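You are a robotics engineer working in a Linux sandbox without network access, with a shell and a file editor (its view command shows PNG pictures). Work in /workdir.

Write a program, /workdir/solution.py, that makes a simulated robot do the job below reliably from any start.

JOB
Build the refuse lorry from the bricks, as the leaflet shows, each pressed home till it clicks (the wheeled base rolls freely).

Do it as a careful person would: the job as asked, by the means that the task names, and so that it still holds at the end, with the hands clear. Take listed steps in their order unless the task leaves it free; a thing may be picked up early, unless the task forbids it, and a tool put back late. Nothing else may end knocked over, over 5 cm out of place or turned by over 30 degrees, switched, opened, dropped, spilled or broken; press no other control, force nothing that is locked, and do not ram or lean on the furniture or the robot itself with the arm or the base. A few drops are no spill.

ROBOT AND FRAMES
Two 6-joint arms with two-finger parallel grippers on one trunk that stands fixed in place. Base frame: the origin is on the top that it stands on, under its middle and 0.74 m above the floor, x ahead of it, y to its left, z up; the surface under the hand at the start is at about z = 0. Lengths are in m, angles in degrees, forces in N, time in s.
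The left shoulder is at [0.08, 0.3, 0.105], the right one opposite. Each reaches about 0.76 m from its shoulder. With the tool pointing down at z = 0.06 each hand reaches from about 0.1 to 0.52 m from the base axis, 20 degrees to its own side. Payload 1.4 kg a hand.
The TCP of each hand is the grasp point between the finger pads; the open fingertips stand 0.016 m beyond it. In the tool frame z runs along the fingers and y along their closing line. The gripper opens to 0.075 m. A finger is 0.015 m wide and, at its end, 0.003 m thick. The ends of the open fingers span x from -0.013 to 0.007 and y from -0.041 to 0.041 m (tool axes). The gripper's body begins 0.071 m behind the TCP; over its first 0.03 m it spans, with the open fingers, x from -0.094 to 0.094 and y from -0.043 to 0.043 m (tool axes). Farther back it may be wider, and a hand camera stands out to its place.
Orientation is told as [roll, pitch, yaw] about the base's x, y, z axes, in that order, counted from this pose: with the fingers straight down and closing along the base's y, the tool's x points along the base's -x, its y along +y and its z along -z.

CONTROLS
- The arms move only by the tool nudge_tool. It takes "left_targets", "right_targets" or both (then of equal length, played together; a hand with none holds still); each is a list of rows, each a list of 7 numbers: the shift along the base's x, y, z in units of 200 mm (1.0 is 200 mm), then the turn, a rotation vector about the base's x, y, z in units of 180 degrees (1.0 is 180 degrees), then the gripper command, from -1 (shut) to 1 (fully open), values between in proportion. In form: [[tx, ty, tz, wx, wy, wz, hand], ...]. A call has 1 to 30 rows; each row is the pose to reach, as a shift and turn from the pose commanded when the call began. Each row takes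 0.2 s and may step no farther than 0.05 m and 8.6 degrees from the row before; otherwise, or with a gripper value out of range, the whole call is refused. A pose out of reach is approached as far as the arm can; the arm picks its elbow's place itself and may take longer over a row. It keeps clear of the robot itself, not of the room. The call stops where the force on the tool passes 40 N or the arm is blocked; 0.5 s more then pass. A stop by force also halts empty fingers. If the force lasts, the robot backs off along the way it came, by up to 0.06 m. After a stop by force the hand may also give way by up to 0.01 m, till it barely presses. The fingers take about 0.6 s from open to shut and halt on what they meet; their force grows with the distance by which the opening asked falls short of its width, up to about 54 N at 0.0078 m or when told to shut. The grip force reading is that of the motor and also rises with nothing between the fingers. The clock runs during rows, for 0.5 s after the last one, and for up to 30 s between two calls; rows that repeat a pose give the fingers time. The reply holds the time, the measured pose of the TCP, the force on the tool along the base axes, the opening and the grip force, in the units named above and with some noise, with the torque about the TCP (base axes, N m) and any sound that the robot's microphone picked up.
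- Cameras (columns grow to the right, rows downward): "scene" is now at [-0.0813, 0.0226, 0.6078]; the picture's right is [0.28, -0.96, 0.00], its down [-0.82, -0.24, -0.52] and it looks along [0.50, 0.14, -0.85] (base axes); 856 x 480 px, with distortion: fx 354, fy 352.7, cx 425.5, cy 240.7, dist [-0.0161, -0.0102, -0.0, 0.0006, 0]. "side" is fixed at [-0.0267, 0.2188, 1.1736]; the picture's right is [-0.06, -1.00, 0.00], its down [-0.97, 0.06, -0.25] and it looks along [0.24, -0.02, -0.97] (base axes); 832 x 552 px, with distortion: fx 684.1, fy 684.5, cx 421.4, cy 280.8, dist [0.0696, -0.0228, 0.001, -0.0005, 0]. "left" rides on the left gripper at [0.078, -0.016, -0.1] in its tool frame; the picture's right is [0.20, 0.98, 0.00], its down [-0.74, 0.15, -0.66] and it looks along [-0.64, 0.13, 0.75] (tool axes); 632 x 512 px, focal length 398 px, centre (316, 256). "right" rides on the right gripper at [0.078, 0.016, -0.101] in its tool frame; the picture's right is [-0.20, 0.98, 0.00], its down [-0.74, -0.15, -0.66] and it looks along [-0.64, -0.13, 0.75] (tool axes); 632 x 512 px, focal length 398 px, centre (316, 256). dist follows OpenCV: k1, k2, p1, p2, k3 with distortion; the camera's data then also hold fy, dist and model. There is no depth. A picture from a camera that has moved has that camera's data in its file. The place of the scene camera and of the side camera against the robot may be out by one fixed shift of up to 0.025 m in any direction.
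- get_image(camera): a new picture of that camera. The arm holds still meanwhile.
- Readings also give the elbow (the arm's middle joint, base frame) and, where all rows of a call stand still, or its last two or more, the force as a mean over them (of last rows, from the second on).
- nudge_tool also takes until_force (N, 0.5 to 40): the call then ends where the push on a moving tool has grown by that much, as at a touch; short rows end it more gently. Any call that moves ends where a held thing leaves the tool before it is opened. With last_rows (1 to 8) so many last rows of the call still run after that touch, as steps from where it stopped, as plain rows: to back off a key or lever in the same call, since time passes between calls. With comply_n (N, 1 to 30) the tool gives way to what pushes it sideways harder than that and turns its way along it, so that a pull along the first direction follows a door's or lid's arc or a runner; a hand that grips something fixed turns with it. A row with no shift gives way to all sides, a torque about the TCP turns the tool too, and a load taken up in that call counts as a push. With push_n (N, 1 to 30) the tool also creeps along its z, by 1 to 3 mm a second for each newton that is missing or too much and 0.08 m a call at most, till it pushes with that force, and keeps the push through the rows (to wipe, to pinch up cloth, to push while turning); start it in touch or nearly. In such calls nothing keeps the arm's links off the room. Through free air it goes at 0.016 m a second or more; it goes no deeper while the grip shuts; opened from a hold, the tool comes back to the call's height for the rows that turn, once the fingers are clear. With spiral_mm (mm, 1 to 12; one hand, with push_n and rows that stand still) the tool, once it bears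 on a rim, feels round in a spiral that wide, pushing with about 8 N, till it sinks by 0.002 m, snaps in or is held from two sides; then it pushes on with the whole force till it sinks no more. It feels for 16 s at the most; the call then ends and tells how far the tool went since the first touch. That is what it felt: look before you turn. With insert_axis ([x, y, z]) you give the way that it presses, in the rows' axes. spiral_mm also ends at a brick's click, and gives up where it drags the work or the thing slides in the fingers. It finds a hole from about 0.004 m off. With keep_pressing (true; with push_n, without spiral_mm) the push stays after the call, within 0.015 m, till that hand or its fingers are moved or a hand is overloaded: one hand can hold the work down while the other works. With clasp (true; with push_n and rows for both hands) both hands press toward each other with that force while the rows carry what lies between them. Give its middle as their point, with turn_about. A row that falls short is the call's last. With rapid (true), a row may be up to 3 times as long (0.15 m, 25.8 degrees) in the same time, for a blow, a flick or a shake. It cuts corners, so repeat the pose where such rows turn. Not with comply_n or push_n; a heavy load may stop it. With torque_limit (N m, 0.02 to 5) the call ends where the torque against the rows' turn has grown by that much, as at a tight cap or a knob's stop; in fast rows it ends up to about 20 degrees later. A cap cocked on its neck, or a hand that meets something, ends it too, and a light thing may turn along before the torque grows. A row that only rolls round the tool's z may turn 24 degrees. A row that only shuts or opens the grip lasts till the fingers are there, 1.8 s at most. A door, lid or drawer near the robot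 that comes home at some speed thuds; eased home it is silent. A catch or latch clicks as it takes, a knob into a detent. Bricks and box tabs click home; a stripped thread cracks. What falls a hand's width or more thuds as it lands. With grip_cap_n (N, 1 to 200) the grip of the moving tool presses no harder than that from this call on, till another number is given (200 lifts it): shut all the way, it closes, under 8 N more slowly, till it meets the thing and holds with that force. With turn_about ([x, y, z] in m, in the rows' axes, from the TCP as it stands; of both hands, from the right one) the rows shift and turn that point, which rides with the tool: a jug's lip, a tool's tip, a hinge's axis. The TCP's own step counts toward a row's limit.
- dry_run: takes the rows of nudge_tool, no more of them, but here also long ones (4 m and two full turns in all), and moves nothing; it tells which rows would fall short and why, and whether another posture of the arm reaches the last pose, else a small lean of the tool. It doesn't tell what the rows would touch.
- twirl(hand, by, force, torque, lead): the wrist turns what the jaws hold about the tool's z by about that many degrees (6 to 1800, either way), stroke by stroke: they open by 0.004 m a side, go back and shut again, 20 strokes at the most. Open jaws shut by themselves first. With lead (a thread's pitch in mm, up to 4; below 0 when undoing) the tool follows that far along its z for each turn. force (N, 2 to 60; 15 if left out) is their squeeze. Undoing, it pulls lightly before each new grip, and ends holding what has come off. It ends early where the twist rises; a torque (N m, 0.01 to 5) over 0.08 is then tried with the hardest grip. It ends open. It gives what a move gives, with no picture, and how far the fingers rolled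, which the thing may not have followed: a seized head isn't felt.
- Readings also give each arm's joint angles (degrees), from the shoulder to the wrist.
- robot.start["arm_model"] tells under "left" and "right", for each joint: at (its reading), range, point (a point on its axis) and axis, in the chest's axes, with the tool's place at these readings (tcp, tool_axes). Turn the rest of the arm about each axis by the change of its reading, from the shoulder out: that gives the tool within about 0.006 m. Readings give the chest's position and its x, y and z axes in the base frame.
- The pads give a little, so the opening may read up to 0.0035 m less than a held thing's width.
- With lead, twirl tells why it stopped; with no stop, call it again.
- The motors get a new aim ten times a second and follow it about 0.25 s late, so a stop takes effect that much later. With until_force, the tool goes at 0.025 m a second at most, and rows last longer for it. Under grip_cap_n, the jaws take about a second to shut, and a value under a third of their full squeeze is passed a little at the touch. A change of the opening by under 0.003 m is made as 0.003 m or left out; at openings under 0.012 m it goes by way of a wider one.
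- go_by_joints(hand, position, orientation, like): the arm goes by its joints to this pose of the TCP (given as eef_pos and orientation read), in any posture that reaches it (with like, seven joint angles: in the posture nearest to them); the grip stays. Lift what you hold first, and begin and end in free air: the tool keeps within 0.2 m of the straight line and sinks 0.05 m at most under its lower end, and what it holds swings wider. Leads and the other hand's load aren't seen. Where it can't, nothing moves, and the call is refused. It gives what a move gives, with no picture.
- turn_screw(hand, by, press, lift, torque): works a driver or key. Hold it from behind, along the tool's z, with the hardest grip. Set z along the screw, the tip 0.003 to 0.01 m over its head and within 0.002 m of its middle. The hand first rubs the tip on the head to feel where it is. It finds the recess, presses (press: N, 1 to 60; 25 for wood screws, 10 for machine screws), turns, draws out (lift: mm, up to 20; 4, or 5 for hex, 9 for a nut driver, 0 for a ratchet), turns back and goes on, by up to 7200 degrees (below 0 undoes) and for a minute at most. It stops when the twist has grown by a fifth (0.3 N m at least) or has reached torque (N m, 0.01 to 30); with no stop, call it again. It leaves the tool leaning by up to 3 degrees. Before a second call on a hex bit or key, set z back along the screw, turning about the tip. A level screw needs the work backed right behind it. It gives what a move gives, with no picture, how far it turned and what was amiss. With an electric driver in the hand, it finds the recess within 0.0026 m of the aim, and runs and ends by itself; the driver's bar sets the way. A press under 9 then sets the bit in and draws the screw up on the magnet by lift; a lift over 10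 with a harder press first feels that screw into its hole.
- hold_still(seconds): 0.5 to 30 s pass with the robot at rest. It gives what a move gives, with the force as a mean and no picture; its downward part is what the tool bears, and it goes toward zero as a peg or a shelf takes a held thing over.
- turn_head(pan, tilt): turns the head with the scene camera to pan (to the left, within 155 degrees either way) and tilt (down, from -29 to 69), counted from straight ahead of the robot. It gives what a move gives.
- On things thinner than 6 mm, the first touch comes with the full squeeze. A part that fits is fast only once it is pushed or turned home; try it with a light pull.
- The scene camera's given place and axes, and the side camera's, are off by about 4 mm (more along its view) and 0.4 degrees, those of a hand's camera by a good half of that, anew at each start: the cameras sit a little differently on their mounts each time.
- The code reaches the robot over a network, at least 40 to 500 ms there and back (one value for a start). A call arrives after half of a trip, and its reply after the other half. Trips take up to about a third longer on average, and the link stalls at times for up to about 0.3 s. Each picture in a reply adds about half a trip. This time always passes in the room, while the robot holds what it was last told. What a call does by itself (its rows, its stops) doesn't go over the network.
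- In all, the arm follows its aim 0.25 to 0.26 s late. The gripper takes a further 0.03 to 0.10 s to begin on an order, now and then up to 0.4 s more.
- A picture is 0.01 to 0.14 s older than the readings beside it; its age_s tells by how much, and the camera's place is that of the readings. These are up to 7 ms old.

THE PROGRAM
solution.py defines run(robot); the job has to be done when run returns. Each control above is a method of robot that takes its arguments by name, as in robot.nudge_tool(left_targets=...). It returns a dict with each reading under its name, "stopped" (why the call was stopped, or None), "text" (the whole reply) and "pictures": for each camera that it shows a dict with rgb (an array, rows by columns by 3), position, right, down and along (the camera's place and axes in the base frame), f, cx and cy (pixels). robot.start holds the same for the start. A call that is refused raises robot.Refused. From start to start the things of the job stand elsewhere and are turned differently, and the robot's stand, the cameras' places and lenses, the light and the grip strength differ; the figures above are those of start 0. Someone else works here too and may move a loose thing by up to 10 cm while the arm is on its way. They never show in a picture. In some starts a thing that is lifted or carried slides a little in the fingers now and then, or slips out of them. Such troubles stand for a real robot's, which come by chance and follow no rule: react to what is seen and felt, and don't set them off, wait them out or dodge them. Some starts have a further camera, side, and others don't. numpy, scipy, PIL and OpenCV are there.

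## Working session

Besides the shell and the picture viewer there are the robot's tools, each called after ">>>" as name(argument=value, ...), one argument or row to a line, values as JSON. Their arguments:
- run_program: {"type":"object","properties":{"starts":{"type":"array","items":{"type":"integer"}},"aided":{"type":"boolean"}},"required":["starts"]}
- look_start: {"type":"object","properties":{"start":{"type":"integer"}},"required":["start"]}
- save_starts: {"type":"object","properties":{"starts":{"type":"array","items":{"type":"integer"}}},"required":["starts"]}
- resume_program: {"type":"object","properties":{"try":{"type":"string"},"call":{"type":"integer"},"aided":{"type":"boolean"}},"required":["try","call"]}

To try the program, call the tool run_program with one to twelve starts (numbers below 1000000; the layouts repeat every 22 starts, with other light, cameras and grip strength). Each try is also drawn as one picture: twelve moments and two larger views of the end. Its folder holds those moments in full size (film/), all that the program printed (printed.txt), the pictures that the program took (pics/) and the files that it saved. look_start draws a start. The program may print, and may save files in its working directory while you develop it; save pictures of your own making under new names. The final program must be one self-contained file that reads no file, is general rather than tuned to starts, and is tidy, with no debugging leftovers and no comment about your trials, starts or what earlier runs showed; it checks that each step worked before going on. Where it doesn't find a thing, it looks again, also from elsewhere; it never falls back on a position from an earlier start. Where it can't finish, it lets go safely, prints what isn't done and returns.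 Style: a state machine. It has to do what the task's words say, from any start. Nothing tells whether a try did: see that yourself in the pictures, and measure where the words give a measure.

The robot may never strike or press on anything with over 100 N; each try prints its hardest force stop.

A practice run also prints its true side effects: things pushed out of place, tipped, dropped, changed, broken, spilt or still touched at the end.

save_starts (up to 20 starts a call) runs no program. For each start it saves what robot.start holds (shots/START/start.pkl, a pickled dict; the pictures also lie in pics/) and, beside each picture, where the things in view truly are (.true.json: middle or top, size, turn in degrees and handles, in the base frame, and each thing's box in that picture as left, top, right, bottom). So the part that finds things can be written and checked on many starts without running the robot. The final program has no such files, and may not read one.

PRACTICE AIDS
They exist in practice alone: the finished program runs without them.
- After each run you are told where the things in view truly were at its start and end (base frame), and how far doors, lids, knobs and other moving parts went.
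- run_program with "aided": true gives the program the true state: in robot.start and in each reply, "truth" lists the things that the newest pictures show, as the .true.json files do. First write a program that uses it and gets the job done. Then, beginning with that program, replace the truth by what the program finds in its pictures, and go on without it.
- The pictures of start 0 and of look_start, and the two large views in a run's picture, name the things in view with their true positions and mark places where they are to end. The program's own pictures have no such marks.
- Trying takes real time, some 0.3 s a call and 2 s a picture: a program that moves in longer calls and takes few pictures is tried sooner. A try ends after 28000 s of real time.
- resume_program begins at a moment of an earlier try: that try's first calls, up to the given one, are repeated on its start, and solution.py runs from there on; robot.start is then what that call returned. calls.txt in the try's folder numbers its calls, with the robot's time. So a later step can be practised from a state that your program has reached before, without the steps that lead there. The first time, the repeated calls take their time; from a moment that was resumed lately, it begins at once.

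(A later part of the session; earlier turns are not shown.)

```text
truly, at the start (base frame, m): dark grey wheeled base middle [0.331, 0.231, 0.018], turned -24.0 degrees; green two-by-four brick middle [0.257, 0.462, 0.012], turned 100.0 degrees; green two-by-four brick middle [0.149, 0.11, 0.012], turned 114.0 degrees; black two-by-four building plate middle [0.577, -0.08, 0.005], turned -78.0 degrees; black two-by-four building plate middle [0.443, -0.088, 0.005], turned -8.0 degrees; orange two-by-four brick middle [0.379, 0.039, 0.012], turned 26.0 degrees; white two-by-four building plate middle [0.471, 0.343, 0.005], turned -147.0 degrees; white two-by-four building plate middle [0.309, 0.626, 0.005], turned 169.0 degrees; green two-by-four brick middle [0.522, 0.655, 0.012], turned -6.0 degrees; green two-by-four brick middle [0.504, 0.524, 0.012], turned 89.0 degrees; green two-by-four sloped brick middle [0.283, 0.036, 0.012], turned 99.0 degrees; green two-by-four brick middle [0.328, -0.15, 0.012], turned -63.0 degrees; orange one-by-four brick middle [0.135, 0.416, 0.012], turned 28.0 degrees; orange one-by-four brick middle [0.215, 0.752, 0.012], turned 51.0 degrees; white one-by-four window frame middle [0.441, 0.699, 0.021], turned -15.0 degrees; grey two-by-four building tile middle [0.452, 0.425, 0.003], turned -21.0 degrees
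truly, at the end (base frame, m): dark grey wheeled base middle [0.334, 0.236, 0.018], turned -102.0 degrees; green two-by-four brick middle [0.318, 0.24, 0.044], turned 78.0 degrees; green two-by-four brick middle [0.349, 0.233, 0.044], turned -103.0 degrees; black two-by-four building plate middle [0.323, 0.189, 0.037], turned -12.0 degrees; black two-by-four building plate middle [0.344, 0.283, 0.037], turned 168.0 degrees; orange two-by-four brick middle [0.323, 0.189, 0.05], turned -12.0 degrees; white two-by-four building plate middle [0.33, 0.22, 0.057], turned -12.0 degrees; white two-by-four building plate middle [0.337, 0.252, 0.057], turned 168.0 degrees; green two-by-four brick middle [0.33, 0.22, 0.089], turned 168.0 degrees; green two-by-four brick middle [0.318, 0.24, 0.069], turned -102.0 degrees; green two-by-four sloped brick middle [0.337, 0.252, 0.089], turned 78.0 degrees; green two-by-four brick middle [0.349, 0.233, 0.069], turned 78.0 degrees; orange one-by-four brick middle [0.325, 0.197, 0.069], turned 167.0 degrees; orange one-by-four brick middle [0.325, 0.197, 0.089], turned -13.0 degrees; white one-by-four window frame middle [0.322, 0.181, 0.079], turned 168.0 degrees; grey two-by-four building tile middle [0.33, 0.22, 0.099], turned 168.0 degrees
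Step 2: the green 2x4 brick is in its place.
Step 2: the green 2x4 brick is in its place.
Step 3: the black plate is in its place.
Step 3: the black plate is in its place.
Step 4: the orange 2x4 brick is in its place.
Step 4: the white plate is in its place.
Step 4: the white plate is in its place.
Step 5: the green 2x4 brick is in its place.
Step 5: the green 2x4 brick is in its place.
Step 6: the green sloped brick is in its place.
Step 6: the green 2x4 brick is in its place.
Step 7: the orange 1x4 brick is in its place.
Step 7: the orange 1x4 brick is in its place.
Step 7: the window frame is in its place.
Step 8: the grey tile is in its place.
Step 8: the orange plate is in its place.
Step 9: the blue 2x2 brick is in its place.
Step 9: the blue 2x2 brick is in its place.
Step 10: the yellow tile is in its place.
Step 10: the yellow round brick is in its place.

start 404: the program ran to its end; ended at 1684 s after 1034 calls; force stops 0; side effects: none; picture: runs/062_start404/film.png
truly, at the start (base frame, m): dark grey wheeled base middle [0.312, 0.183, 0.018], turned -84.0 degrees; green two-by-four brick middle [0.269, 0.365, 0.012], turned 37.0 degrees; green two-by-four brick middle [0.419, 0.178, 0.012], turned -63.0 degrees; black two-by-four building plate middle [0.174, 0.113, 0.005], turned 4.0 degrees; black two-by-four building plate middle [0.28, -0.131, 0.005], turned 144.0 degrees; orange two-by-four brick middle [0.417, 0.063, 0.012], turned 42.0 degrees; white two-by-four building plate middle [0.592, 0.463, 0.005], turned 133.0 degrees; white two-by-four building plate middle [0.196, 0.31, 0.005], turned -89.0 degrees; green two-by-four brick middle [0.414, 0.295, 0.012], turned -25.0 degrees; green two-by-four brick middle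 [0.245, 0.691, 0.012], turned -128.0 degrees; green two-by-four sloped brick middle [0.172, 0.212, 0.012], turned -127.0 degrees; green two-by-four brick middle [0.21, -0.232, 0.012], turned -96.0 degrees; orange one-by-four brick middle [0.103, 0.558, 0.012], turned 35.0 degrees; orange one-by-four brick middle [0.142, 0.41, 0.012], turned 27.0 degrees; white one-by-four window frame middle [0.202, 0.569, 0.021], turned 55.0 degrees; grey two-by-four building tile middle [0.226, 0.459, 0.003], turned -159.0 degrees
truly, at the end (base frame, m): dark grey wheeled base middle [0.335, 0.178, 0.018], turned -115.0 degrees; green two-by-four brick middle [0.349, 0.172, 0.069], turned 65.0 degrees; black two-by-four building plate middle [0.355, 0.222, 0.037], turned 155.0 degrees; black two-by-four building plate middle [0.315, 0.135, 0.037], turned -25.0 degrees; orange two-by-four brick middle [0.315, 0.135, 0.05], turned 155.0 degrees; white two-by-four building plate middle [0.342, 0.193, 0.057], turned 155.0 degrees; white two-by-four building plate middle [0.328, 0.164, 0.057], turned -25.0 degrees; green two-by-four brick middle [0.32, 0.185, 0.044], turned 65.0 degrees; green two-by-four brick middle [0.32, 0.185, 0.069], turned -115.0 degrees; green two-by-four sloped brick middle [0.342, 0.193, 0.089], turned 65.0 degrees; green two-by-four brick middle [0.328, 0.164, 0.089], turned 155.0 degrees; orange one-by-four brick middle [0.318, 0.142, 0.069], turned 155.0 degrees; orange one-by-four brick middle [0.318, 0.142, 0.089], turned 155.0 degrees; white one-by-four window frame middle [0.311, 0.128, 0.079], turned 155.0 degrees; grey two-by-four building tile middle [0.328, 0.164, 0.099], turned -25.0 degrees; orange two-by-four building plate middle [0.315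, 0.135, 0.101], turned -25.0 degrees
Step 2: the green 2x4 brick is in its place.
Step 2: the green 2x4 brick is in its place.
descend: the black plate is not where it was
Step 3: the black plate is in its place.
Step 3: the black plate is in its place.
Step 4: the orange 2x4 brick is in its place.
Step 4: the white plate is in its place.
Step 4: the white plate is in its place.
Step 5: the green 2x4 brick is in its place.
Step 5: the green 2x4 brick is in its place.
Step 6: the green sloped brick is in its place.
Step 6: the green 2x4 brick is in its place.
reach: the left arm has no free way
bring: the orange 1x4 brick sits badly in the fingers
Step 7: the orange 1x4 brick is in its place.
reach: the left arm has no free way
reach: the left arm has no free way
reach: the left arm has no free way
descend: the left arm fell short: out of reach
descend: the left arm fell short: out of reach
Step 7: the orange 1x4 brick is in its place.
Step 7: the window frame is in its place.
Step 8: the grey tile is in its place.
Step 8: the orange plate is in its place.
Step 9: the blue 2x2 brick is in its place.
Step 9: the blue 2x2 brick is in its place.
Step 10: the yellow tile is in its place.
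Step 10: the yellow round brick is in its place.

start 405: the program ran to its end; ended at 1818 s after 1001 calls; force stops 0; side effects: none; picture: runs/062_start405/film.png
truly, at the start (base frame, m): dark grey wheeled base middle [0.329, 0.262, 0.018], turned 81.0 degrees; green two-by-four brick middle [0.318, 0.416, 0.012], turned -102.0 degrees; green two-by-four brick middle [0.42, -0.027, 0.012], turned -99.0 degrees; black two-by-four building plate middle [0.47, -0.139, 0.005], turned -14.0 degrees; black two-by-four building plate middle [0.12, -0.053, 0.005], turned 154.0 degrees; orange two-by-four brick middle [0.42, 0.158, 0.012], turned -5.0 degrees; white two-by-four building plate middle [0.218, 0.646, 0.005], turned -152.0 degrees; white two-by-four building plate middle [0.445, 0.546, 0.005], turned -179.0 degrees; green two-by-four brick middle [0.369, 0.681, 0.012], turned 104.0 degrees; green two-by-four brick middle [0.24, 0.519, 0.012], turned -40.0 degrees; green two-by-four sloped brick middle [0.265, -0.027, 0.012], turned -60.0 degrees; green two-by-four brick middle [0.413, 0.091, 0.012], turned 43.0 degrees; orange one-by-four brick middle [0.425, 0.469, 0.012], turned -150.0 degrees; orange one-by-four brick middle [0.232, 0.286, 0.012], turned 129.0 degrees; white one-by-four window frame middle [0.213, 0.362, 0.021], turned -43.0 degrees; grey two-by-four building tile middle [0.45, 0.345, 0.003], turned -138.0 degrees
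truly, at the end (base frame, m): dark grey wheeled base middle [0.344, 0.221, 0.018], turned 70.0 degrees; green two-by-four brick middle [0.36, 0.215, 0.044], turned -110.0 degrees; green two-by-four brick middle [0.36, 0.215, 0.069], turned 70.0 degrees; black two-by-four building plate middle [0.328, 0.176, 0.037], turned -20.0 degrees; black two-by-four building plate middle [0.361, 0.266, 0.037], turned -20.0 degrees; orange two-by-four brick middle [0.328, 0.176, 0.05], turned -20.0 degrees; white two-by-four building plate middle [0.35, 0.236, 0.057], turned 160.0 degrees; white two-by-four building plate middle [0.339, 0.206, 0.057], turned -20.0 degrees; green two-by-four brick middle [0.339, 0.206, 0.089], turned -20.0 degrees; green two-by-four brick middle [0.329, 0.226, 0.069], turned -110.0 degrees; green two-by-four sloped brick middle [0.35, 0.236, 0.089], turned 70.0 degrees; green two-by-four brick middle [0.329, 0.226, 0.044], turned 70.0 degrees; orange one-by-four brick middle [0.331, 0.183, 0.069], turned -20.0 degrees; orange one-by-four brick middle [0.331, 0.183, 0.089], turned 160.0 degrees; white one-by-four window frame middle [0.325, 0.168, 0.079], turned -20.0 degrees; grey two-by-four building tile middle [0.339, 0.206, 0.099], turned 160.0 degrees
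Step 2: the green 2x4 brick is in its place.
Step 2: the green 2x4 brick is in its place.
Step 3: the black plate is in its place.
Step 3: the black plate is in its place.
Step 4: the orange 2x4 brick is in its place.
Step 4: the white plate is in its place.
Step 4: the white plate is in its place.
Step 5: the green 2x4 brick is in its place.
Step 5: the green 2x4 brick is in its place.
Step 6: the green sloped brick is in its place.
Step 6: the green 2x4 brick is in its place.
Step 7: the orange 1x4 brick is in its place.
Step 7: the orange 1x4 brick is in its place.
Step 7: the window frame is in its place.
Step 8: the grey tile is in its place.
Step 8: the orange plate is in its place.
bring: the blue 2x2 brick sits badly in the fingers
Step 9: the blue 2x2 brick is in its place.
Step 9: the blue 2x2 brick is in its place.
start_over: the yellow tile will not go home
Step 10: the yellow tile is in its place.
Step 10: the yellow round brick is in its place.

start 406: the program ran to its end; ended at 1856 s after 1011 calls; force stops 0; side effects: none; picture: runs/062_start406/film.png
truly, at the start (base frame, m): dark grey wheeled base middle [0.37, 0.083, 0.018], turned -3.0 degrees; green two-by-four brick middle [0.318, 0.224, 0.012], turned 20.0 degrees; green two-by-four brick middle [0.209, 0.027, 0.012], turned 65.0 degrees; black two-by-four building plate middle [0.164, -0.311, 0.005], turned 89.0 degrees; black two-by-four building plate middle [0.32, -0.408, 0.005], turned 104.0 degrees; orange two-by-four brick middle [0.419, -0.076, 0.012], turned -100.0 degrees; white two-by-four building plate middle [0.322, 0.295, 0.005], turned -8.0 degrees; white two-by-four building plate middle [0.406, 0.248, 0.005], turned 77.0 degrees; green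 two-by-four brick middle [0.059, 0.512, 0.012], turned 124.0 degrees; green two-by-four brick middle [0.453, 0.357, 0.012], turned -20.0 degrees; green two-by-four sloped brick middle [0.351, -0.21, 0.012], turned -80.0 degrees; green two-by-four brick middle [0.155, -0.115, 0.012], turned 99.0 degrees; orange one-by-four brick middle [0.112, 0.052, 0.012], turned -52.0 degrees; orange one-by-four brick middle [0.357, 0.414, 0.012], turned -119.0 degrees; white one-by-four window frame middle [0.247, 0.253, 0.021], turned 69.0 degrees; grey two-by-four building tile middle [0.229, 0.4, 0.003], turned -157.0 degrees
truly, at the end (base frame, m): dark grey wheeled base middle [0.352, 0.428, 0.018], turned 120.0 degrees; green two-by-four brick middle [0.338, 0.42, 0.044], turned 120.0 degrees; green two-by-four brick middle [0.338, 0.42, 0.069], turned 120.0 degrees; black two-by-four building plate middle [0.328, 0.469, 0.037], turned 30.0 degrees; black two-by-four building plate middle [0.376, 0.386, 0.037], turned -150.0 degrees; orange two-by-four brick middle [0.376, 0.386, 0.05], turned 30.0 degrees; white two-by-four building plate middle [0.36, 0.414, 0.057], turned 30.0 degrees; white two-by-four building plate middle [0.344, 0.442, 0.057], turned 30.0 degrees; green two-by-four brick middle [0.366, 0.436, 0.044], turned -60.0 degrees; green two-by-four brick middle [0.36, 0.414, 0.089], turned 30.0 degrees; green two-by-four sloped brick middle [0.344, 0.442, 0.089], turned 120.0 degrees; green two-by-four brick middle [0.366, 0.436, 0.069], turned -60.0 degrees; orange one-by-four brick middle [0.372, 0.393, 0.089], turned -150.0 degrees; orange one-by-four brick middle [0.372, 0.393, 0.069], turned -150.0 degrees; white one-by-four window frame middle [0.38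, 0.38, 0.079], turned -150.0 degrees; grey two-by-four building tile middle [0.36, 0.414, 0.099], turned 30.0 degrees
Step 2: the green 2x4 brick is in its place.
Step 2: the green 2x4 brick is in its place.
reach: the right arm has no free way
Step 3: the black plate is in its place.
Step 3: the black plate is in its place.
Step 4: the orange 2x4 brick is in its place.
Step 4: the white plate is in its place.
Step 4: the white plate is in its place.
Step 5: the green 2x4 brick is in its place.
grip: the green 2x4 brick does not show in the hand
The green 2x4 brick has fallen.
Step 5: the green 2x4 brick is in its place.
Step 6: the green sloped brick is in its place.
Step 6: the green 2x4 brick is in its place.
Step 7: the orange 1x4 brick is in its place.
Step 7: the orange 1x4 brick is in its place.
Step 7: the window frame is in its place.
Step 8: the grey tile is in its place.
Step 8: the orange plate is in its place.
bring: the blue 2x2 brick sits badly in the fingers
Step 9: the blue 2x2 brick is in its place.
bring: the left arm fell short: stopped in row 6 (left hand): the held thing left the tool; the commanded pose is now the measured one
The blue 2x2 brick has fallen.
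Step 9: the blue 2x2 brick is in its place.
Step 10: the yellow tile is in its place.
Step 10: the yellow round brick is in its place.

start 407: the program ran to its end; ended at 1720 s after 1039 calls; force stops 1, the hardest at 40 N; side effects: none; picture: runs/062_start407/film.png
truly, at the start (base frame, m): dark grey wheeled base middle [0.356, 0.227, 0.018], turned -73.0 degrees; green two-by-four brick middle [0.485, 0.253, 0.012], turned -133.0 degrees; green two-by-four brick middle [0.401, -0.121, 0.012], turned 71.0 degrees; black two-by-four building plate middle [0.335, 0.057, 0.005], turned -173.0 degrees; black two-by-four building plate middle [0.384, -0.015, 0.005], turned -178.0 degrees; orange two-by-four brick middle [0.477, -0.016, 0.012], turned -140.0 degrees; white two-by-four building plate middle [0.267, 0.678, 0.005], turned -86.0 degrees; white two-by-four building plate middle [0.413, 0.419, 0.005], turned -148.0 degrees; green two-by-four brick middle [0.585, 0.614, 0.012], turned -83.0 degrees; green two-by-four brick middle [0.158, 0.429, 0.012], turned 126.0 degrees; green two-by-four sloped brick middle [0.164, 0.185, 0.012], turned 135.0 degrees; green two-by-four brick middle [0.154, 0.068, 0.012], turned 64.0 degrees; orange one-by-four brick middle [0.132, 0.646, 0.012], turned 65.0 degrees; orange one-by-four brick middle [0.187, 0.348, 0.012], turned -176.0 degrees; white one-by-four window frame middle [0.437, 0.525, 0.021], turned -83.0 degrees; grey two-by-four building tile middle [0.612, 0.517, 0.003], turned 53.0 degrees
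truly, at the end (base frame, m): dark grey wheeled base middle [0.355, 0.246, 0.018], turned -103.0 degrees; green two-by-four brick middle [0.339, 0.249, 0.044], turned 77.0 degrees; green two-by-four brick middle [0.37, 0.242, 0.069], turned -103.0 degrees; black two-by-four building plate middle [0.365, 0.293, 0.037], turned -13.0 degrees; black two-by-four building plate middle [0.344, 0.199, 0.037], turned 167.0 degrees; orange two-by-four brick middle [0.344, 0.199, 0.05], turned -13.0 degrees; white two-by-four building plate middle [0.358, 0.261, 0.057], turned -13.0 degrees; white two-by-four building plate middle [0.351, 0.23, 0.057], turned -13.0 degrees; green two-by-four brick middle [0.351, 0.23, 0.089], turned 167.0 degrees; green two-by-four brick middle [0.339, 0.249, 0.069], turned -103.0 degrees; green two-by-four sloped brick middle [0.358, 0.261, 0.089], turned 77.0 degrees; green two-by-four brick middle [0.37, 0.242, 0.044], turned -103.0 degrees; orange one-by-four brick middle [0.346, 0.207, 0.089], turned -13.0 degrees; orange one-by-four brick middle [0.346, 0.207, 0.069], turned -12.0 degrees; white one-by-four window frame middle [0.342, 0.191, 0.079], turned -13.0 degrees; grey two-by-four building tile middle [0.351, 0.23, 0.099], turned 167.0 degrees
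Step 2: the green 2x4 brick is in its place.
Step 2: the green 2x4 brick is in its place.
Step 3: the black plate is in its place.
Step 3: the black plate is in its place.
Step 4: the orange 2x4 brick is in its place.
Step 4: the white plate is in its place.
Step 4: the white plate is in its place.
Step 5: the green 2x4 brick is in its place.
Step 5: the green 2x4 brick is in its place.
Step 6: the green sloped brick is in its place.
put_down: the left arm fell short: stopped in row 7 (left hand): the held thing left the tool; the commanded pose is now the measured one
The green 2x4 brick has fallen.
Step 6: the green 2x4 brick is in its place.
reach: the orange 1x4 brick is not where it was
Step 7: the orange 1x4 brick is in its place.
grip: the orange 1x4 brick does not show in the hand
The orange 1x4 brick has fallen.
Step 7: the orange 1x4 brick is in its place.
Step 7: the window frame is in its place.
bring: the left arm fell short: stopped in row 8 (left hand): the held thing left the tool; the commanded pose is now the measured one
The grey tile has fallen.
Step 8: the grey tile is in its place.
Step 8: the orange plate is in its place.
Step 9: the blue 2x2 brick is in its place.
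descend: the fingers did not get down beside the blue 2x2 brick
Step 9: the blue 2x2 brick is in its place.
Step 10: the yellow tile is in its place.
Step 10: the yellow round brick is in its place.

start 408: the program ran to its end; ended at 1719 s after 1006 calls; force stops 0; side effects: none; picture: runs/062_start408/film.png
truly, at the start (base frame, m): dark grey wheeled base middle [0.314, -0.135, 0.018], turned 73.0 degrees; green two-by-four brick middle [0.164, 0.086, 0.012], turned -136.0 degrees; green two-by-four brick middle [0.36, -0.485, 0.012], turned -32.0 degrees; black two-by-four building plate middle [0.425, -0.191, 0.005], turned -56.0 degrees; black two-by-four building plate middle [0.183, -0.416, 0.005], turned -85.0 degrees; orange two-by-four brick middle [0.379, 0.024, 0.012], turned -42.0 degrees; white two-by-four building plate middle [0.085, 0.106, 0.005], turned -65.0 degrees; white two-by-four building plate middle [0.261, 0.025, 0.005], turned -66.0 degrees; green two-by-four brick middle [0.208, 0.377, 0.012], turned -80.0 degrees; green two-by-four brick middle [0.361, 0.32, 0.012], turned -4.0 degrees; green two-by-four sloped brick middle [0.365, -0.384, 0.012], turned 92.0 degrees; green two-by-four brick middle [0.279, -0.272, 0.012], turned 98.0 degrees; orange one-by-four brick middle [0.434, 0.118, 0.012], turned 9.0 degrees; orange one-by-four brick middle [0.354, 0.205, 0.012], turned -76.0 degrees; white one-by-four window frame middle [0.239, 0.137, 0.021], turned 85.0 degrees; grey two-by-four building tile middle [0.518, 0.186, 0.003], turned -27.0 degrees
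truly, at the end (base frame, m): dark grey wheeled base middle [0.311, -0.135, 0.018], turned 137.0 degrees; green two-by-four brick middle [0.3, -0.147, 0.069], turned 137.0 degrees; green two-by-four brick middle [0.322, -0.123, 0.044], turned 137.0 degrees; black two-by-four building plate middle [0.346, -0.168, 0.037], turned 47.0 degrees; black two-by-four building plate middle [0.276, -0.103, 0.037], turned 47.0 degrees; orange two-by-four brick middle [0.346, -0.168, 0.05], turned 47.0 degrees; white two-by-four building plate middle [0.299, -0.124, 0.057], turned 47.0 degrees; white two-by-four building plate middle [0.323, -0.146, 0.057], turned -133.0 degrees; green two-by-four brick middle [0.323, -0.146, 0.089], turned 47.0 degrees; green two-by-four brick middle [0.322, -0.123, 0.069], turned 137.0 degrees; green two-by-four sloped brick middle [0.299, -0.124, 0.089], turned 137.0 degrees; green two-by-four brick middle [0.3, -0.147, 0.044], turned 137.0 degrees; orange one-by-four brick middle [0.34, -0.162, 0.069], turned -133.0 degrees; orange one-by-four brick middle [0.34, -0.162, 0.089], turned 47.0 degrees; white one-by-four window frame middle [0.352, -0.173, 0.079], turned -133.0 degrees; grey two-by-four building tile middle [0.323, -0.146, 0.099], turned 47.0 degrees
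Step 2: the green 2x4 brick is in its place.
Step 2: the green 2x4 brick is in its place.
Step 3: the black plate is in its place.
Step 3: the black plate is in its place.
Step 4: the orange 2x4 brick is in its place.
Step 4: the white plate is in its place.
Step 4: the white plate is in its place.
Step 5: the green 2x4 brick is in its place.
Step 5: the green 2x4 brick is in its place.
Step 6: the green sloped brick is in its place.
Step 6: the green 2x4 brick is in its place.
Step 7: the orange 1x4 brick is in its place.
Step 7: the orange 1x4 brick is in its place.
Step 7: the window frame is in its place.
put_down: the left arm fell short: stopped in row 6 (left hand): the held thing left the tool; the commanded pose is now the measured one
The grey tile has fallen.
put_down: the right arm fell short: stopped in row 8 (right hand): the held thing left the tool; the commanded pose is now the measured one
The grey tile has fallen.
Step 8: the grey tile is in its place.
Step 8: the orange plate is in its place.
Step 9: the blue 2x2 brick is in its place.
Step 9: the blue 2x2 brick is in its place.
Step 10: the yellow tile is in its place.
descend: the fingers did not get down beside the yellow round brick
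Step 10: the yellow round brick is in its place.

start 409: the program ran to its end; ended at 1678 s after 851 calls; force stops 0; side effects: none; picture: runs/062_start409/film.png
truly, at the start (base frame, m): dark grey wheeled base middle [0.326, 0.237, 0.018], turned -82.0 degrees; green two-by-four brick middle [0.091, 0.578, 0.012], turned 30.0 degrees; green two-by-four brick middle [0.206, 0.304, 0.012], turned 97.0 degrees; black two-by-four building plate middle [0.429, -0.018, 0.005], turned -152.0 degrees; black two-by-four building plate middle [0.377, -0.136, 0.005], turned -142.0 degrees; orange two-by-four brick middle [0.345, -0.236, 0.012], turned 171.0 degrees; white two-by-four building plate middle [0.591, 0.62, 0.005], turned 91.0 degrees; white two-by-four building plate middle [0.252, 0.397, 0.005], turned -13.0 degrees; green two-by-four brick middle [0.189, 0.588, 0.012], turned 152.0 degrees; green two-by-four brick middle [0.527, 0.536, 0.012], turned -42.0 degrees; green two-by-four sloped brick middle [0.136, 0.037, 0.012], turned 64.0 degrees; green two-by-four brick middle [0.219, 0.166, 0.012], turned 16.0 degrees; orange one-by-four brick middle [0.158, 0.455, 0.012], turned 51.0 degrees; orange one-by-four brick middle [0.299, 0.527, 0.012], turned 116.0 degrees; white one-by-four window frame middle [0.273, 0.618, 0.021], turned -174.0 degrees; grey two-by-four building tile middle [0.409, 0.477, 0.003], turned -6.0 degrees
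truly, at the end (base frame, m): dark grey wheeled base middle [0.352, 0.241, 0.018], turned -102.0 degrees; green two-by-four brick middle [0.349, 0.226, 0.089], turned 168.0 degrees; green two-by-four brick middle [0.337, 0.245, 0.069], turned -102.0 degrees; black two-by-four building plate middle [0.363, 0.288, 0.037], turned -12.0 degrees; black two-by-four building plate middle [0.342, 0.194, 0.037], turned 168.0 degrees; orange two-by-four brick middle [0.342, 0.194, 0.05], turned -12.0 degrees; white two-by-four building plate middle [0.356, 0.257, 0.057], turned 168.0 degrees; white two-by-four building plate middle [0.349, 0.226, 0.057], turned 168.0 degrees; green two-by-four brick middle [0.368, 0.238, 0.044], turned 78.0 degrees; green two-by-four brick middle [0.368, 0.238, 0.069], turned -102.0 degrees; green two-by-four sloped brick middle [0.356, 0.257, 0.089], turned 78.0 degrees; green two-by-four brick middle [0.337, 0.245, 0.044], turned 78.0 degrees; orange one-by-four brick middle [0.344, 0.202, 0.069], turned 168.0 degrees; orange one-by-four brick middle [0.344, 0.202, 0.089], turned -12.0 degrees; white one-by-four window frame middle [0.34, 0.187, 0.079], turned -12.0 degrees; grey two-by-four building tile middle [0.349, 0.226, 0.099], turned 168.0 degrees
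Step 2: the green 2x4 brick is in its place.
Step 2: the green 2x4 brick is in its place.
Step 3: the black plate is in its place.
Step 3: the black plate is in its place.
Step 4: the orange 2x4 brick is in its place.
Step 4: the white plate is in its place.
Step 4: the white plate is in its place.
descend: the green 2x4 brick is not where it was
Step 5: the green 2x4 brick is in its place.
Step 5: the green 2x4 brick is in its place.
Step 6: the green sloped brick is in its place.
Step 6: the green 2x4 brick is in its place.
Step 7: the orange 1x4 brick is in its place.
Step 7: the orange 1x4 brick is in its place.
Step 7: the window frame is in its place.
Step 8: the grey tile is in its place.
Step 8: the orange plate is in its place.
Step 9: the blue 2x2 brick is in its place.
Step 9: the blue 2x2 brick is in its place.
Step 10: the yellow tile is in its place.
Step 10: the yellow round brick is in its place.

start 410: the program ran to its end; ended at 1549 s after 896 calls; force stops 0; side effects: none; picture: runs/062_start410/film.png
truly, at the start (base frame, m): dark grey wheeled base middle [0.371, 0.271, 0.018], turned -131.0 degrees; green two-by-four brick middle [0.605, 0.546, 0.012], turned 131.0 degrees; green two-by-four brick middle [0.307, 0.144, 0.012], turned 164.0 degrees; black two-by-four building plate middle [0.389, -0.091, 0.005], turned -67.0 degrees; black two-by-four building plate middle [0.435, -0.213, 0.005], turned 26.0 degrees; orange two-by-four brick middle [0.25, 0.47, 0.012], turned -143.0 degrees; white two-by-four building plate middle [0.223, 0.661, 0.005], turned -19.0 degrees; white two-by-four building plate middle [0.46, 0.601, 0.005], turned 64.0 degrees; green two-by-four brick middle [0.43, 0.439, 0.012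], turned -41.0 degrees; green two-by-four brick middle [0.231, 0.757, 0.012], turned 65.0 degrees; green two-by-four sloped brick middle [0.233, 0.042, 0.012], turned -170.0 degrees; green two-by-four brick middle [0.469, 0.012, 0.012], turned -125.0 degrees; orange one-by-four brick middle [0.355, 0.575, 0.012], turned 177.0 degrees; orange one-by-four brick middle [0.141, 0.255, 0.012], turned 114.0 degrees; white one-by-four window frame middle [0.382, 0.737, 0.021], turned -134.0 degrees; grey two-by-four building tile middle [0.217, 0.538, 0.003], turned 8.0 degrees
truly, at the end (base frame, m): dark grey wheeled base middle [0.356, 0.272, 0.018], turned -97.0 degrees; green two-by-four brick middle [0.354, 0.257, 0.089], turned -7.0 degrees; green two-by-four brick middle [0.34, 0.274, 0.044], turned -97.0 degrees; black two-by-four building plate middle [0.361, 0.32, 0.037], turned 173.0 degrees; black two-by-four building plate middle [0.35, 0.225, 0.037], turned -7.0 degrees; orange two-by-four brick middle [0.35, 0.225, 0.05], turned -7.0 degrees; white two-by-four building plate middle [0.354, 0.257, 0.057], turned 173.0 degrees; white two-by-four building plate middle [0.358, 0.288, 0.057], turned -7.0 degrees; green two-by-four brick middle [0.372, 0.271, 0.044], turned -97.0 degrees; green two-by-four brick middle [0.372, 0.271, 0.069], turned -97.0 degrees; green two-by-four sloped brick middle [0.358, 0.288, 0.089], turned 83.0 degrees; green two-by-four brick middle [0.34, 0.274, 0.069], turned -97.0 degrees; orange one-by-four brick middle [0.351, 0.233, 0.069], turned -7.0 degrees; orange one-by-four brick middle [0.351, 0.233, 0.089], turned 173.0 degrees; white one-by-four window frame middle [0.349, 0.217, 0.079], turned -7.0 degrees; grey two-by-four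 building tile middle [0.354, 0.257, 0.099], turned 173.0 degrees
Step 2: the green 2x4 brick is in its place.
Step 2: the green 2x4 brick is in its place.
Step 3: the black plate is in its place.
Step 3: the black plate is in its place.
Step 4: the orange 2x4 brick is in its place.
Step 4: the white plate is in its place.
Step 4: the white plate is in its place.
Step 5: the green 2x4 brick is in its place.
Step 5: the green 2x4 brick is in its place.
Step 6: the green sloped brick is in its place.
Step 6: the green 2x4 brick is in its place.
Step 7: the orange 1x4 brick is in its place.
reach: the left arm fell short: out of reach
reach: the left arm has no free way
Step 7: the orange 1x4 brick is in its place.
Step 7: the window frame is in its place.
Step 8: the grey tile is in its place.
Step 8: the orange plate is in its place.
Step 9: the blue 2x2 brick is in its place.
Step 9: the blue 2x2 brick is in its place.
Step 10: the yellow tile is in its place.
Step 10: the yellow round brick is in its place.

start 411: the program ran to its end; ended at 1550 s after 972 calls; force stops 0; side effects: none; picture: runs/062_start411/film.png
truly, at the start (base frame, m): dark grey wheeled base middle [0.294, -0.088, 0.018], turned -76.0 degrees; green two-by-four brick middle [0.611, 0.204, 0.012], turned -71.0 degrees; green two-by-four brick middle [0.451, -0.175, 0.012], turned 95.0 degrees; black two-by-four building plate middle [0.209, -0.239, 0.005], turned -172.0 degrees; black two-by-four building plate middle [0.46, -0.454, 0.005], turned -9.0 degrees; orange two-by-four brick middle [0.285, -0.394, 0.012], turned -143.0 degrees; white two-by-four building plate middle [0.107, -0.029, 0.005], turned -71.0 degrees; white two-by-four building plate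 middle [0.157, 0.225, 0.005], turned -2.0 degrees; green two-by-four brick middle [0.423, 0.352, 0.012], turned -113.0 degrees; green two-by-four brick middle [0.243, 0.237, 0.012], turned 1.0 degrees; green two-by-four sloped brick middle [0.195, -0.46, 0.012], turned 125.0 degrees; green two-by-four brick middle [0.347, -0.309, 0.012], turned 167.0 degrees; orange one-by-four brick middle [0.19, -0.04, 0.012], turned 71.0 degrees; orange one-by-four brick middle [0.404, 0.086, 0.012], turned -28.0 degrees; white one-by-four window frame middle [0.202, 0.386, 0.021], turned -139.0 degrees; grey two-by-four building tile middle [0.415, 0.0, 0.003], turned -142.0 degrees
truly, at the end (base frame, m): dark grey wheeled base middle [0.292, -0.079, 0.018], turned -59.0 degrees; green two-by-four brick middle [0.306, -0.071, 0.069], turned 121.0 degrees; green two-by-four brick middle [0.306, -0.071, 0.044], turned 121.0 degrees; black two-by-four building plate middle [0.268, -0.038, 0.037], turned -149.0 degrees; black two-by-four building plate middle [0.317, -0.12, 0.037], turned 31.0 degrees; orange two-by-four brick middle [0.317, -0.12, 0.05], turned -149.0 degrees; white two-by-four building plate middle [0.3, -0.093, 0.057], turned -149.0 degrees; white two-by-four building plate middle [0.284, -0.065, 0.057], turned 31.0 degrees; green two-by-four brick middle [0.3, -0.093, 0.089], turned 31.0 degrees; green two-by-four brick middle [0.279, -0.087, 0.069], turned -59.0 degrees; green two-by-four sloped brick middle [0.284, -0.065, 0.089], turned 121.0 degrees; green two-by-four brick middle [0.278, -0.087, 0.044], turned -59.0 degrees; orange one-by-four brick middle [0.313, -0.113, 0.069], turned -149.0 degrees; orange one-by-four brick middle [0.313, -0.113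, 0.089], turned -149.0 degrees; white one-by-four window frame middle [0.321, -0.127, 0.079], turned 31.0 degrees; grey two-by-four building tile middle [0.301, -0.093, 0.099], turned 31.0 degrees
Step 2: the green 2x4 brick is in its place.
Step 2: the green 2x4 brick is in its place.
Step 3: the black plate is in its place.
Step 3: the black plate is in its place.
Step 4: the orange 2x4 brick is in its place.
Step 4: the white plate is in its place.
Step 4: the white plate is in its place.
Step 5: the green 2x4 brick is in its place.
Step 5: the green 2x4 brick is in its place.
Step 6: the green sloped brick is in its place.
Step 6: the green 2x4 brick is in its place.
Step 7: the orange 1x4 brick is in its place.
Step 7: the orange 1x4 brick is in its place.
Step 7: the window frame is in its place.
Step 8: the grey tile is in its place.
Step 8: the orange plate is in its place.
Step 9: the blue 2x2 brick is in its place.
Step 9: the blue 2x2 brick is in its place.
Step 10: the yellow tile is in its place.
Step 10: the yellow round brick is in its place.
```

View /workdir/runs/062_start402/film.png

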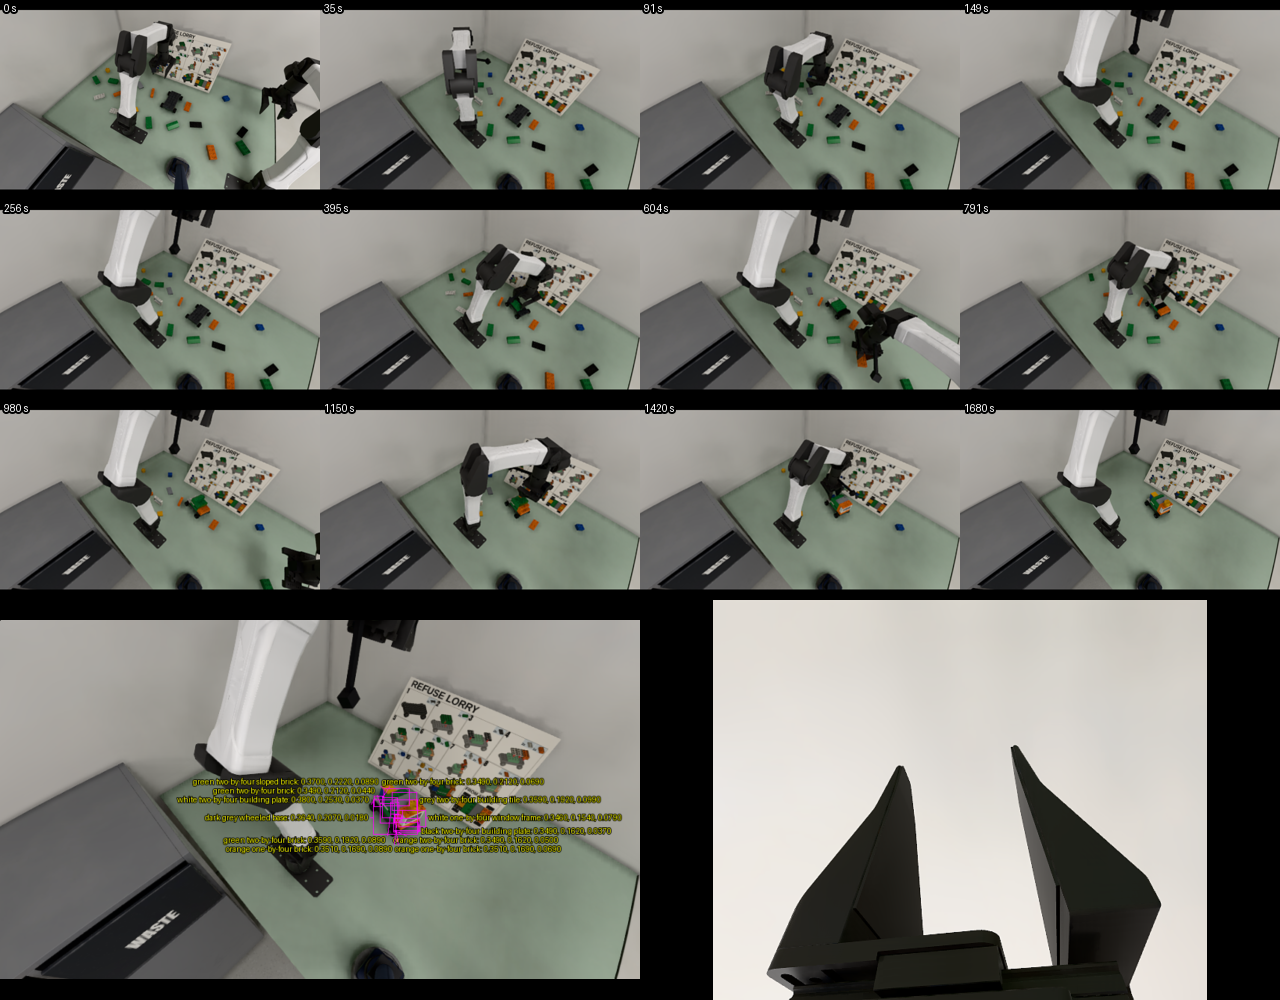

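```bash
cd /workdir; ls runs/062_start402 | head; ls runs/062_start402/pics | wc -l; sed -n 20,110p dev/src/30_vision.py
```

```text
calls.txt
film
film.png
pics
printed.txt
solution.py
664
def camera_pose(picture):
    u, _, v = np.linalg.svd(np.c_[picture["right"], picture["down"], picture["along"]])
    return pose(u @ v, picture["position"])


def grown(mask, pixels):
    return cv2.dilate(mask.astype(np.uint8), np.ones((2 * pixels + 1,) * 2)) > 0


class View:
    """One picture, free of distortion, with the means to tell its colours and fit shapes to its edges."""

    MARGIN = 100

    def __init__(self, picture):
        self.focal = picture["f"]
        self.centre = np.array([picture["cx"], picture["cy"]]) - 0.5
        self.rgb = np.ascontiguousarray(picture["rgb"])
        self.height, self.width = self.rgb.shape[:2]
        if picture.get("dist") is not None:
            ideal = np.array([[self.focal, 0, self.centre[0]], [0, self.focal, self.centre[1]], [0, 0, 1]])
            real = ideal.copy()
            real[1, 1] = picture.get("fy", self.focal)
            self.rgb = cv2.undistort(self.rgb, real, np.array(picture["dist"], float), None, ideal)
        self.camera = camera_pose(picture)
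        self.smooth = cv2.GaussianBlur(self.rgb.astype(np.float32), (0, 0), 0.7) + 25
        self.last_row = self.height - 4
        self.screens = []

    def project(self, points):
        return points[..., :2] / np.maximum(points[..., 2:], 1e-3) * self.focal + self.centre

    def rays(self, pixels):
        pixels = np.asarray(pixels, float)
        return np.concatenate([(pixels - self.centre) / self.focal, np.ones_like(pixels[..., :1])], -1)

    def on_level(self, pixels, z=0.0):
        rays = self.rays(pixels) @ self.camera[:3, :3].T
        return self.camera[:3, 3] + rays * (z - self.camera[2, 3]) / np.minimum(rays[..., 2:], -1e-3)

    def sample(self, image, points, camera=None):
        """The image's values where it shows these points of the room; 0 for points out of view."""
        pixels = self.project(apply(inv(self.camera if camera is None else camera), points))
        inside = (pixels >= 0).all(-1) & (pixels < [self.width - 1, self.last_row]).all(-1)
        pixels = np.round(pixels * inside[..., None]).astype(int)
        return image[pixels[..., 1], pixels[..., 0]] * inside

    def outline(self, points):
        return cv2.convexHull(np.clip(self.project(points), -2000, 2000).round().astype(np.int32))

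    def silhouette(self, points):
        """The mask of the hull of some points in the camera's frame."""
        mask = np.zeros((self.height, self.width), np.uint8)
        return cv2.fillConvexPoly(mask, self.outline(points), 1) > 0

    @cached_property
    def colours(self):
        """A mask for each colour, told by how it differs from the pale green of the table."""
        red, green, blue = cv2.split(np.log(cv2.GaussianBlur(self.smooth, (0, 0), 0.8) - 17))
        traits = [green - (red + blue) / 2, red - blue, red - green, (red + green + blue) / 3]
        samples = np.array([trait[::4, ::4].ravel() for trait in traits])
        samples, usual = samples[:, (samples[0] > 0.04) & (samples[0] < 0.22) & (samples[3] > 4.2)], [0.1, 0, -0.1, 5]
        if samples.shape[1] > 200:
            # Under a green cast the walls are among the samples too; the table is the greener part.
            usual = np.median(samples[:, samples[0] > np.percentile(samples[0], 85) - 0.065], axis=1)
        tint, warmth, redness, light = (trait - np.float32(value) for trait, value in zip(traits, usual))
        warm, cold = warmth > 0.6, (warmth < -0.5) & (warmth < redness - 0.3)
        orange = warm & (redness - 0.1 > 0.24 * warmth)
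        verdant = (tint > 0.25) & ~warm & ~cold
        plain = ((tint < -0.032) | (light < -1.1)) & ~grown(warm | cold | verdant, 2)
        return {"orange": orange, "yellow": warm & ~orange, "blue": cold, "green": verdant, "plain": plain,
                "black": plain & (light < -1.65),
                "table": (tint > -0.05) & (tint < 0.15) & (np.abs(warmth) < 0.3) & (light > -1.1)}

    def shade(self, mask):
        """Dark or pale. Glare can make a black part's top look white, but never its sides and hollows."""
        return "dark" if self.colours["black"][mask].mean() > 0.03 else "pale"

    @cached_property
    def unscreened(self):
        """The mask of what the hand, and what it holds, leave open."""
        hidden = np.zeros((self.height, self.width), bool)
        hidden[self.last_row:] = True
        for solid in self.screens:
            hidden |= self.silhouette(solid.corners)
        return ~grown(hidden, 14)

    def visible(self, shape, seen, screens=()):
        """The samples of a shape that nothing screens, and how many face the camera in all."""
        eye = inv(seen)[:3, 3]
        index = np.arange(len(shape.points))
```

```bash
cd /workdir && grep -n -i "black\|white\|\"dark\"\|\"pale\"\|shade" dev/src/*.py | cut -c1-190
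```

```text
dev/src/20_parts.py:97:        self.good_score = 0.6 if colour != "dark" else 0.55 if form == "base" else 0.5
dev/src/20_parts.py:118:        self.hue = "plain" if colour in ("dark", "pale") else colour
dev/src/20_parts.py:149:BASE = Kind("wheeled base", "dark", 8, 4, DECK, "base")
dev/src/20_parts.py:152:BLACK_PLATE = Kind("black plate", "dark", 4, 2, PLATE)
dev/src/20_parts.py:153:WHITE_PLATE = Kind("white plate", "pale", 4, 2, PLATE)
dev/src/20_parts.py:154:WINDOW = Kind("window frame", "pale", 4, 1, 2 * BRICK, "window")
dev/src/20_parts.py:158:GREY_TILE = Kind("grey tile", "pale", 4, 2, PLATE, "tile")
dev/src/20_parts.py:162:KINDS = [BASE, GREEN, SLOPE, BLACK_PLATE, WHITE_PLATE, WINDOW, ORANGE, ORANGE_SLIM, ORANGE_PLATE,
dev/src/20_parts.py:209:    (3, BLACK_PLATE, -3, 0, 0, 90), (3, BLACK_PLATE, 3, 0, 0, 90),
dev/src/20_parts.py:210:    (4, ORANGE, 3, 0, 1, 90), (4, WHITE_PLATE, 1, 0, 3, 90), (4, WHITE_PLATE, -1, 0, 3, 90),
dev/src/30_vision.py:91:                "black": plain & (light < -1.65),
dev/src/30_vision.py:94:    def shade(self, mask):
dev/src/30_vision.py:95:        """Dark or pale. Glare can make a black part's top look white, but never its sides and hollows."""
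dev/src/30_vision.py:96:        return "dark" if self.colours["black"][mask].mean() > 0.03 else "pale"
dev/src/46_world.py:337:        view, colour = blob.view, blob.view.shade(blob.mask) if hue == "plain" else hue
```

```bash
cd /workdir && sed -n 1,76p dev/src/46_world.py
```

```text
# ---------------------------------------------------------------- the things on the table

class Thing:
    """A part, or the lorry, that rests on the table; rest is its pose over its spot there.

    A part that has fallen on to other things is perched; lie is then how it would rest on the bare table.
    """

    LOOSE = np.array([30 * MM, 30 * MM, 20 * DEG])

    def __init__(self, estimate, kind, place, rest, lie):
        self.estimate, self.kind, self.shape = estimate, kind, kind.shape
        self.rest, self.lie, self.perched = rest, lie, rest is not lie
        self.last_seen, self.canopy = 0, 0.0
        self.taken_from, self.hinders = [], []
        self.put(place, self.LOOSE)

    def spot(self):
        return flat(*self.estimate.mean[self.index])

    def place(self):
        return self.spot() @ self.rest

    def middle(self):
        return self.spot()[:3, 3]

    def lean(self):
        return np.arccos(np.clip(self.rest[2, 2], -1, 1))

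    def upright(self):
        return self.lean() < 5 * DEG and not self.perched

    def top(self):
        return apply(self.rest, self.shape.corners())[:, 2].max()

    def put(self, place, spread):
        """Notes that the thing now lies about at this place."""
        self.anchor = flat_terms(place @ inv(self.rest))
        self.index = self.estimate.add(self.anchor, np.diag(np.square(spread)))

    def lay(self, place):
        """Notes that the part has been turned over, and let go about in this pose."""
        place, self.lie = self.kind.nearest_lie(place)
        self.rest, self.perched, self.canopy = self.lie, False, 0.0
        self.put(place, self.LOOSE / 10)

    def slopes(self):
        """How its three numbers move it in its own frame."""
        S = np.zeros((6, 3))
        S[:2, :2], S[5, 2] = rz(-self.estimate.mean[self.index[2]])[:2, :2], 1
        return adjoint(inv(self.rest)) @ S

    def bodies(self):
        return [solid.moved(self.place()) for solid in self.shape.solids]

    def bulk(self):
        groups = [self.shape.corners()]
        if self.kind is BASE:
            groups = [BASE.shape.corners(), groups[0][np.abs(groups[0][:, 1]) < BASE.width / 2]]
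        return [box_round(corners).moved(self.place()) for corners in groups]


def freedom(rest, roam):
    """The covariance, in its own frame, of a thing that may have slid by about roam and turned to match."""
    A = adjoint(inv(rest))
    return A @ np.diag(np.square([roam, roam, 0, 0, 0, roam / 0.06])) @ A.T


class Blob:
    """A patch of one hue in a picture, to be matched with outlines as far as the picture is usable."""

    def __init__(self, view, mask, usable):
        self.view, self.mask = view, mask
        self.small, self.usable = (image[::4, ::4].astype(np.uint8) for image in (mask, usable))
```

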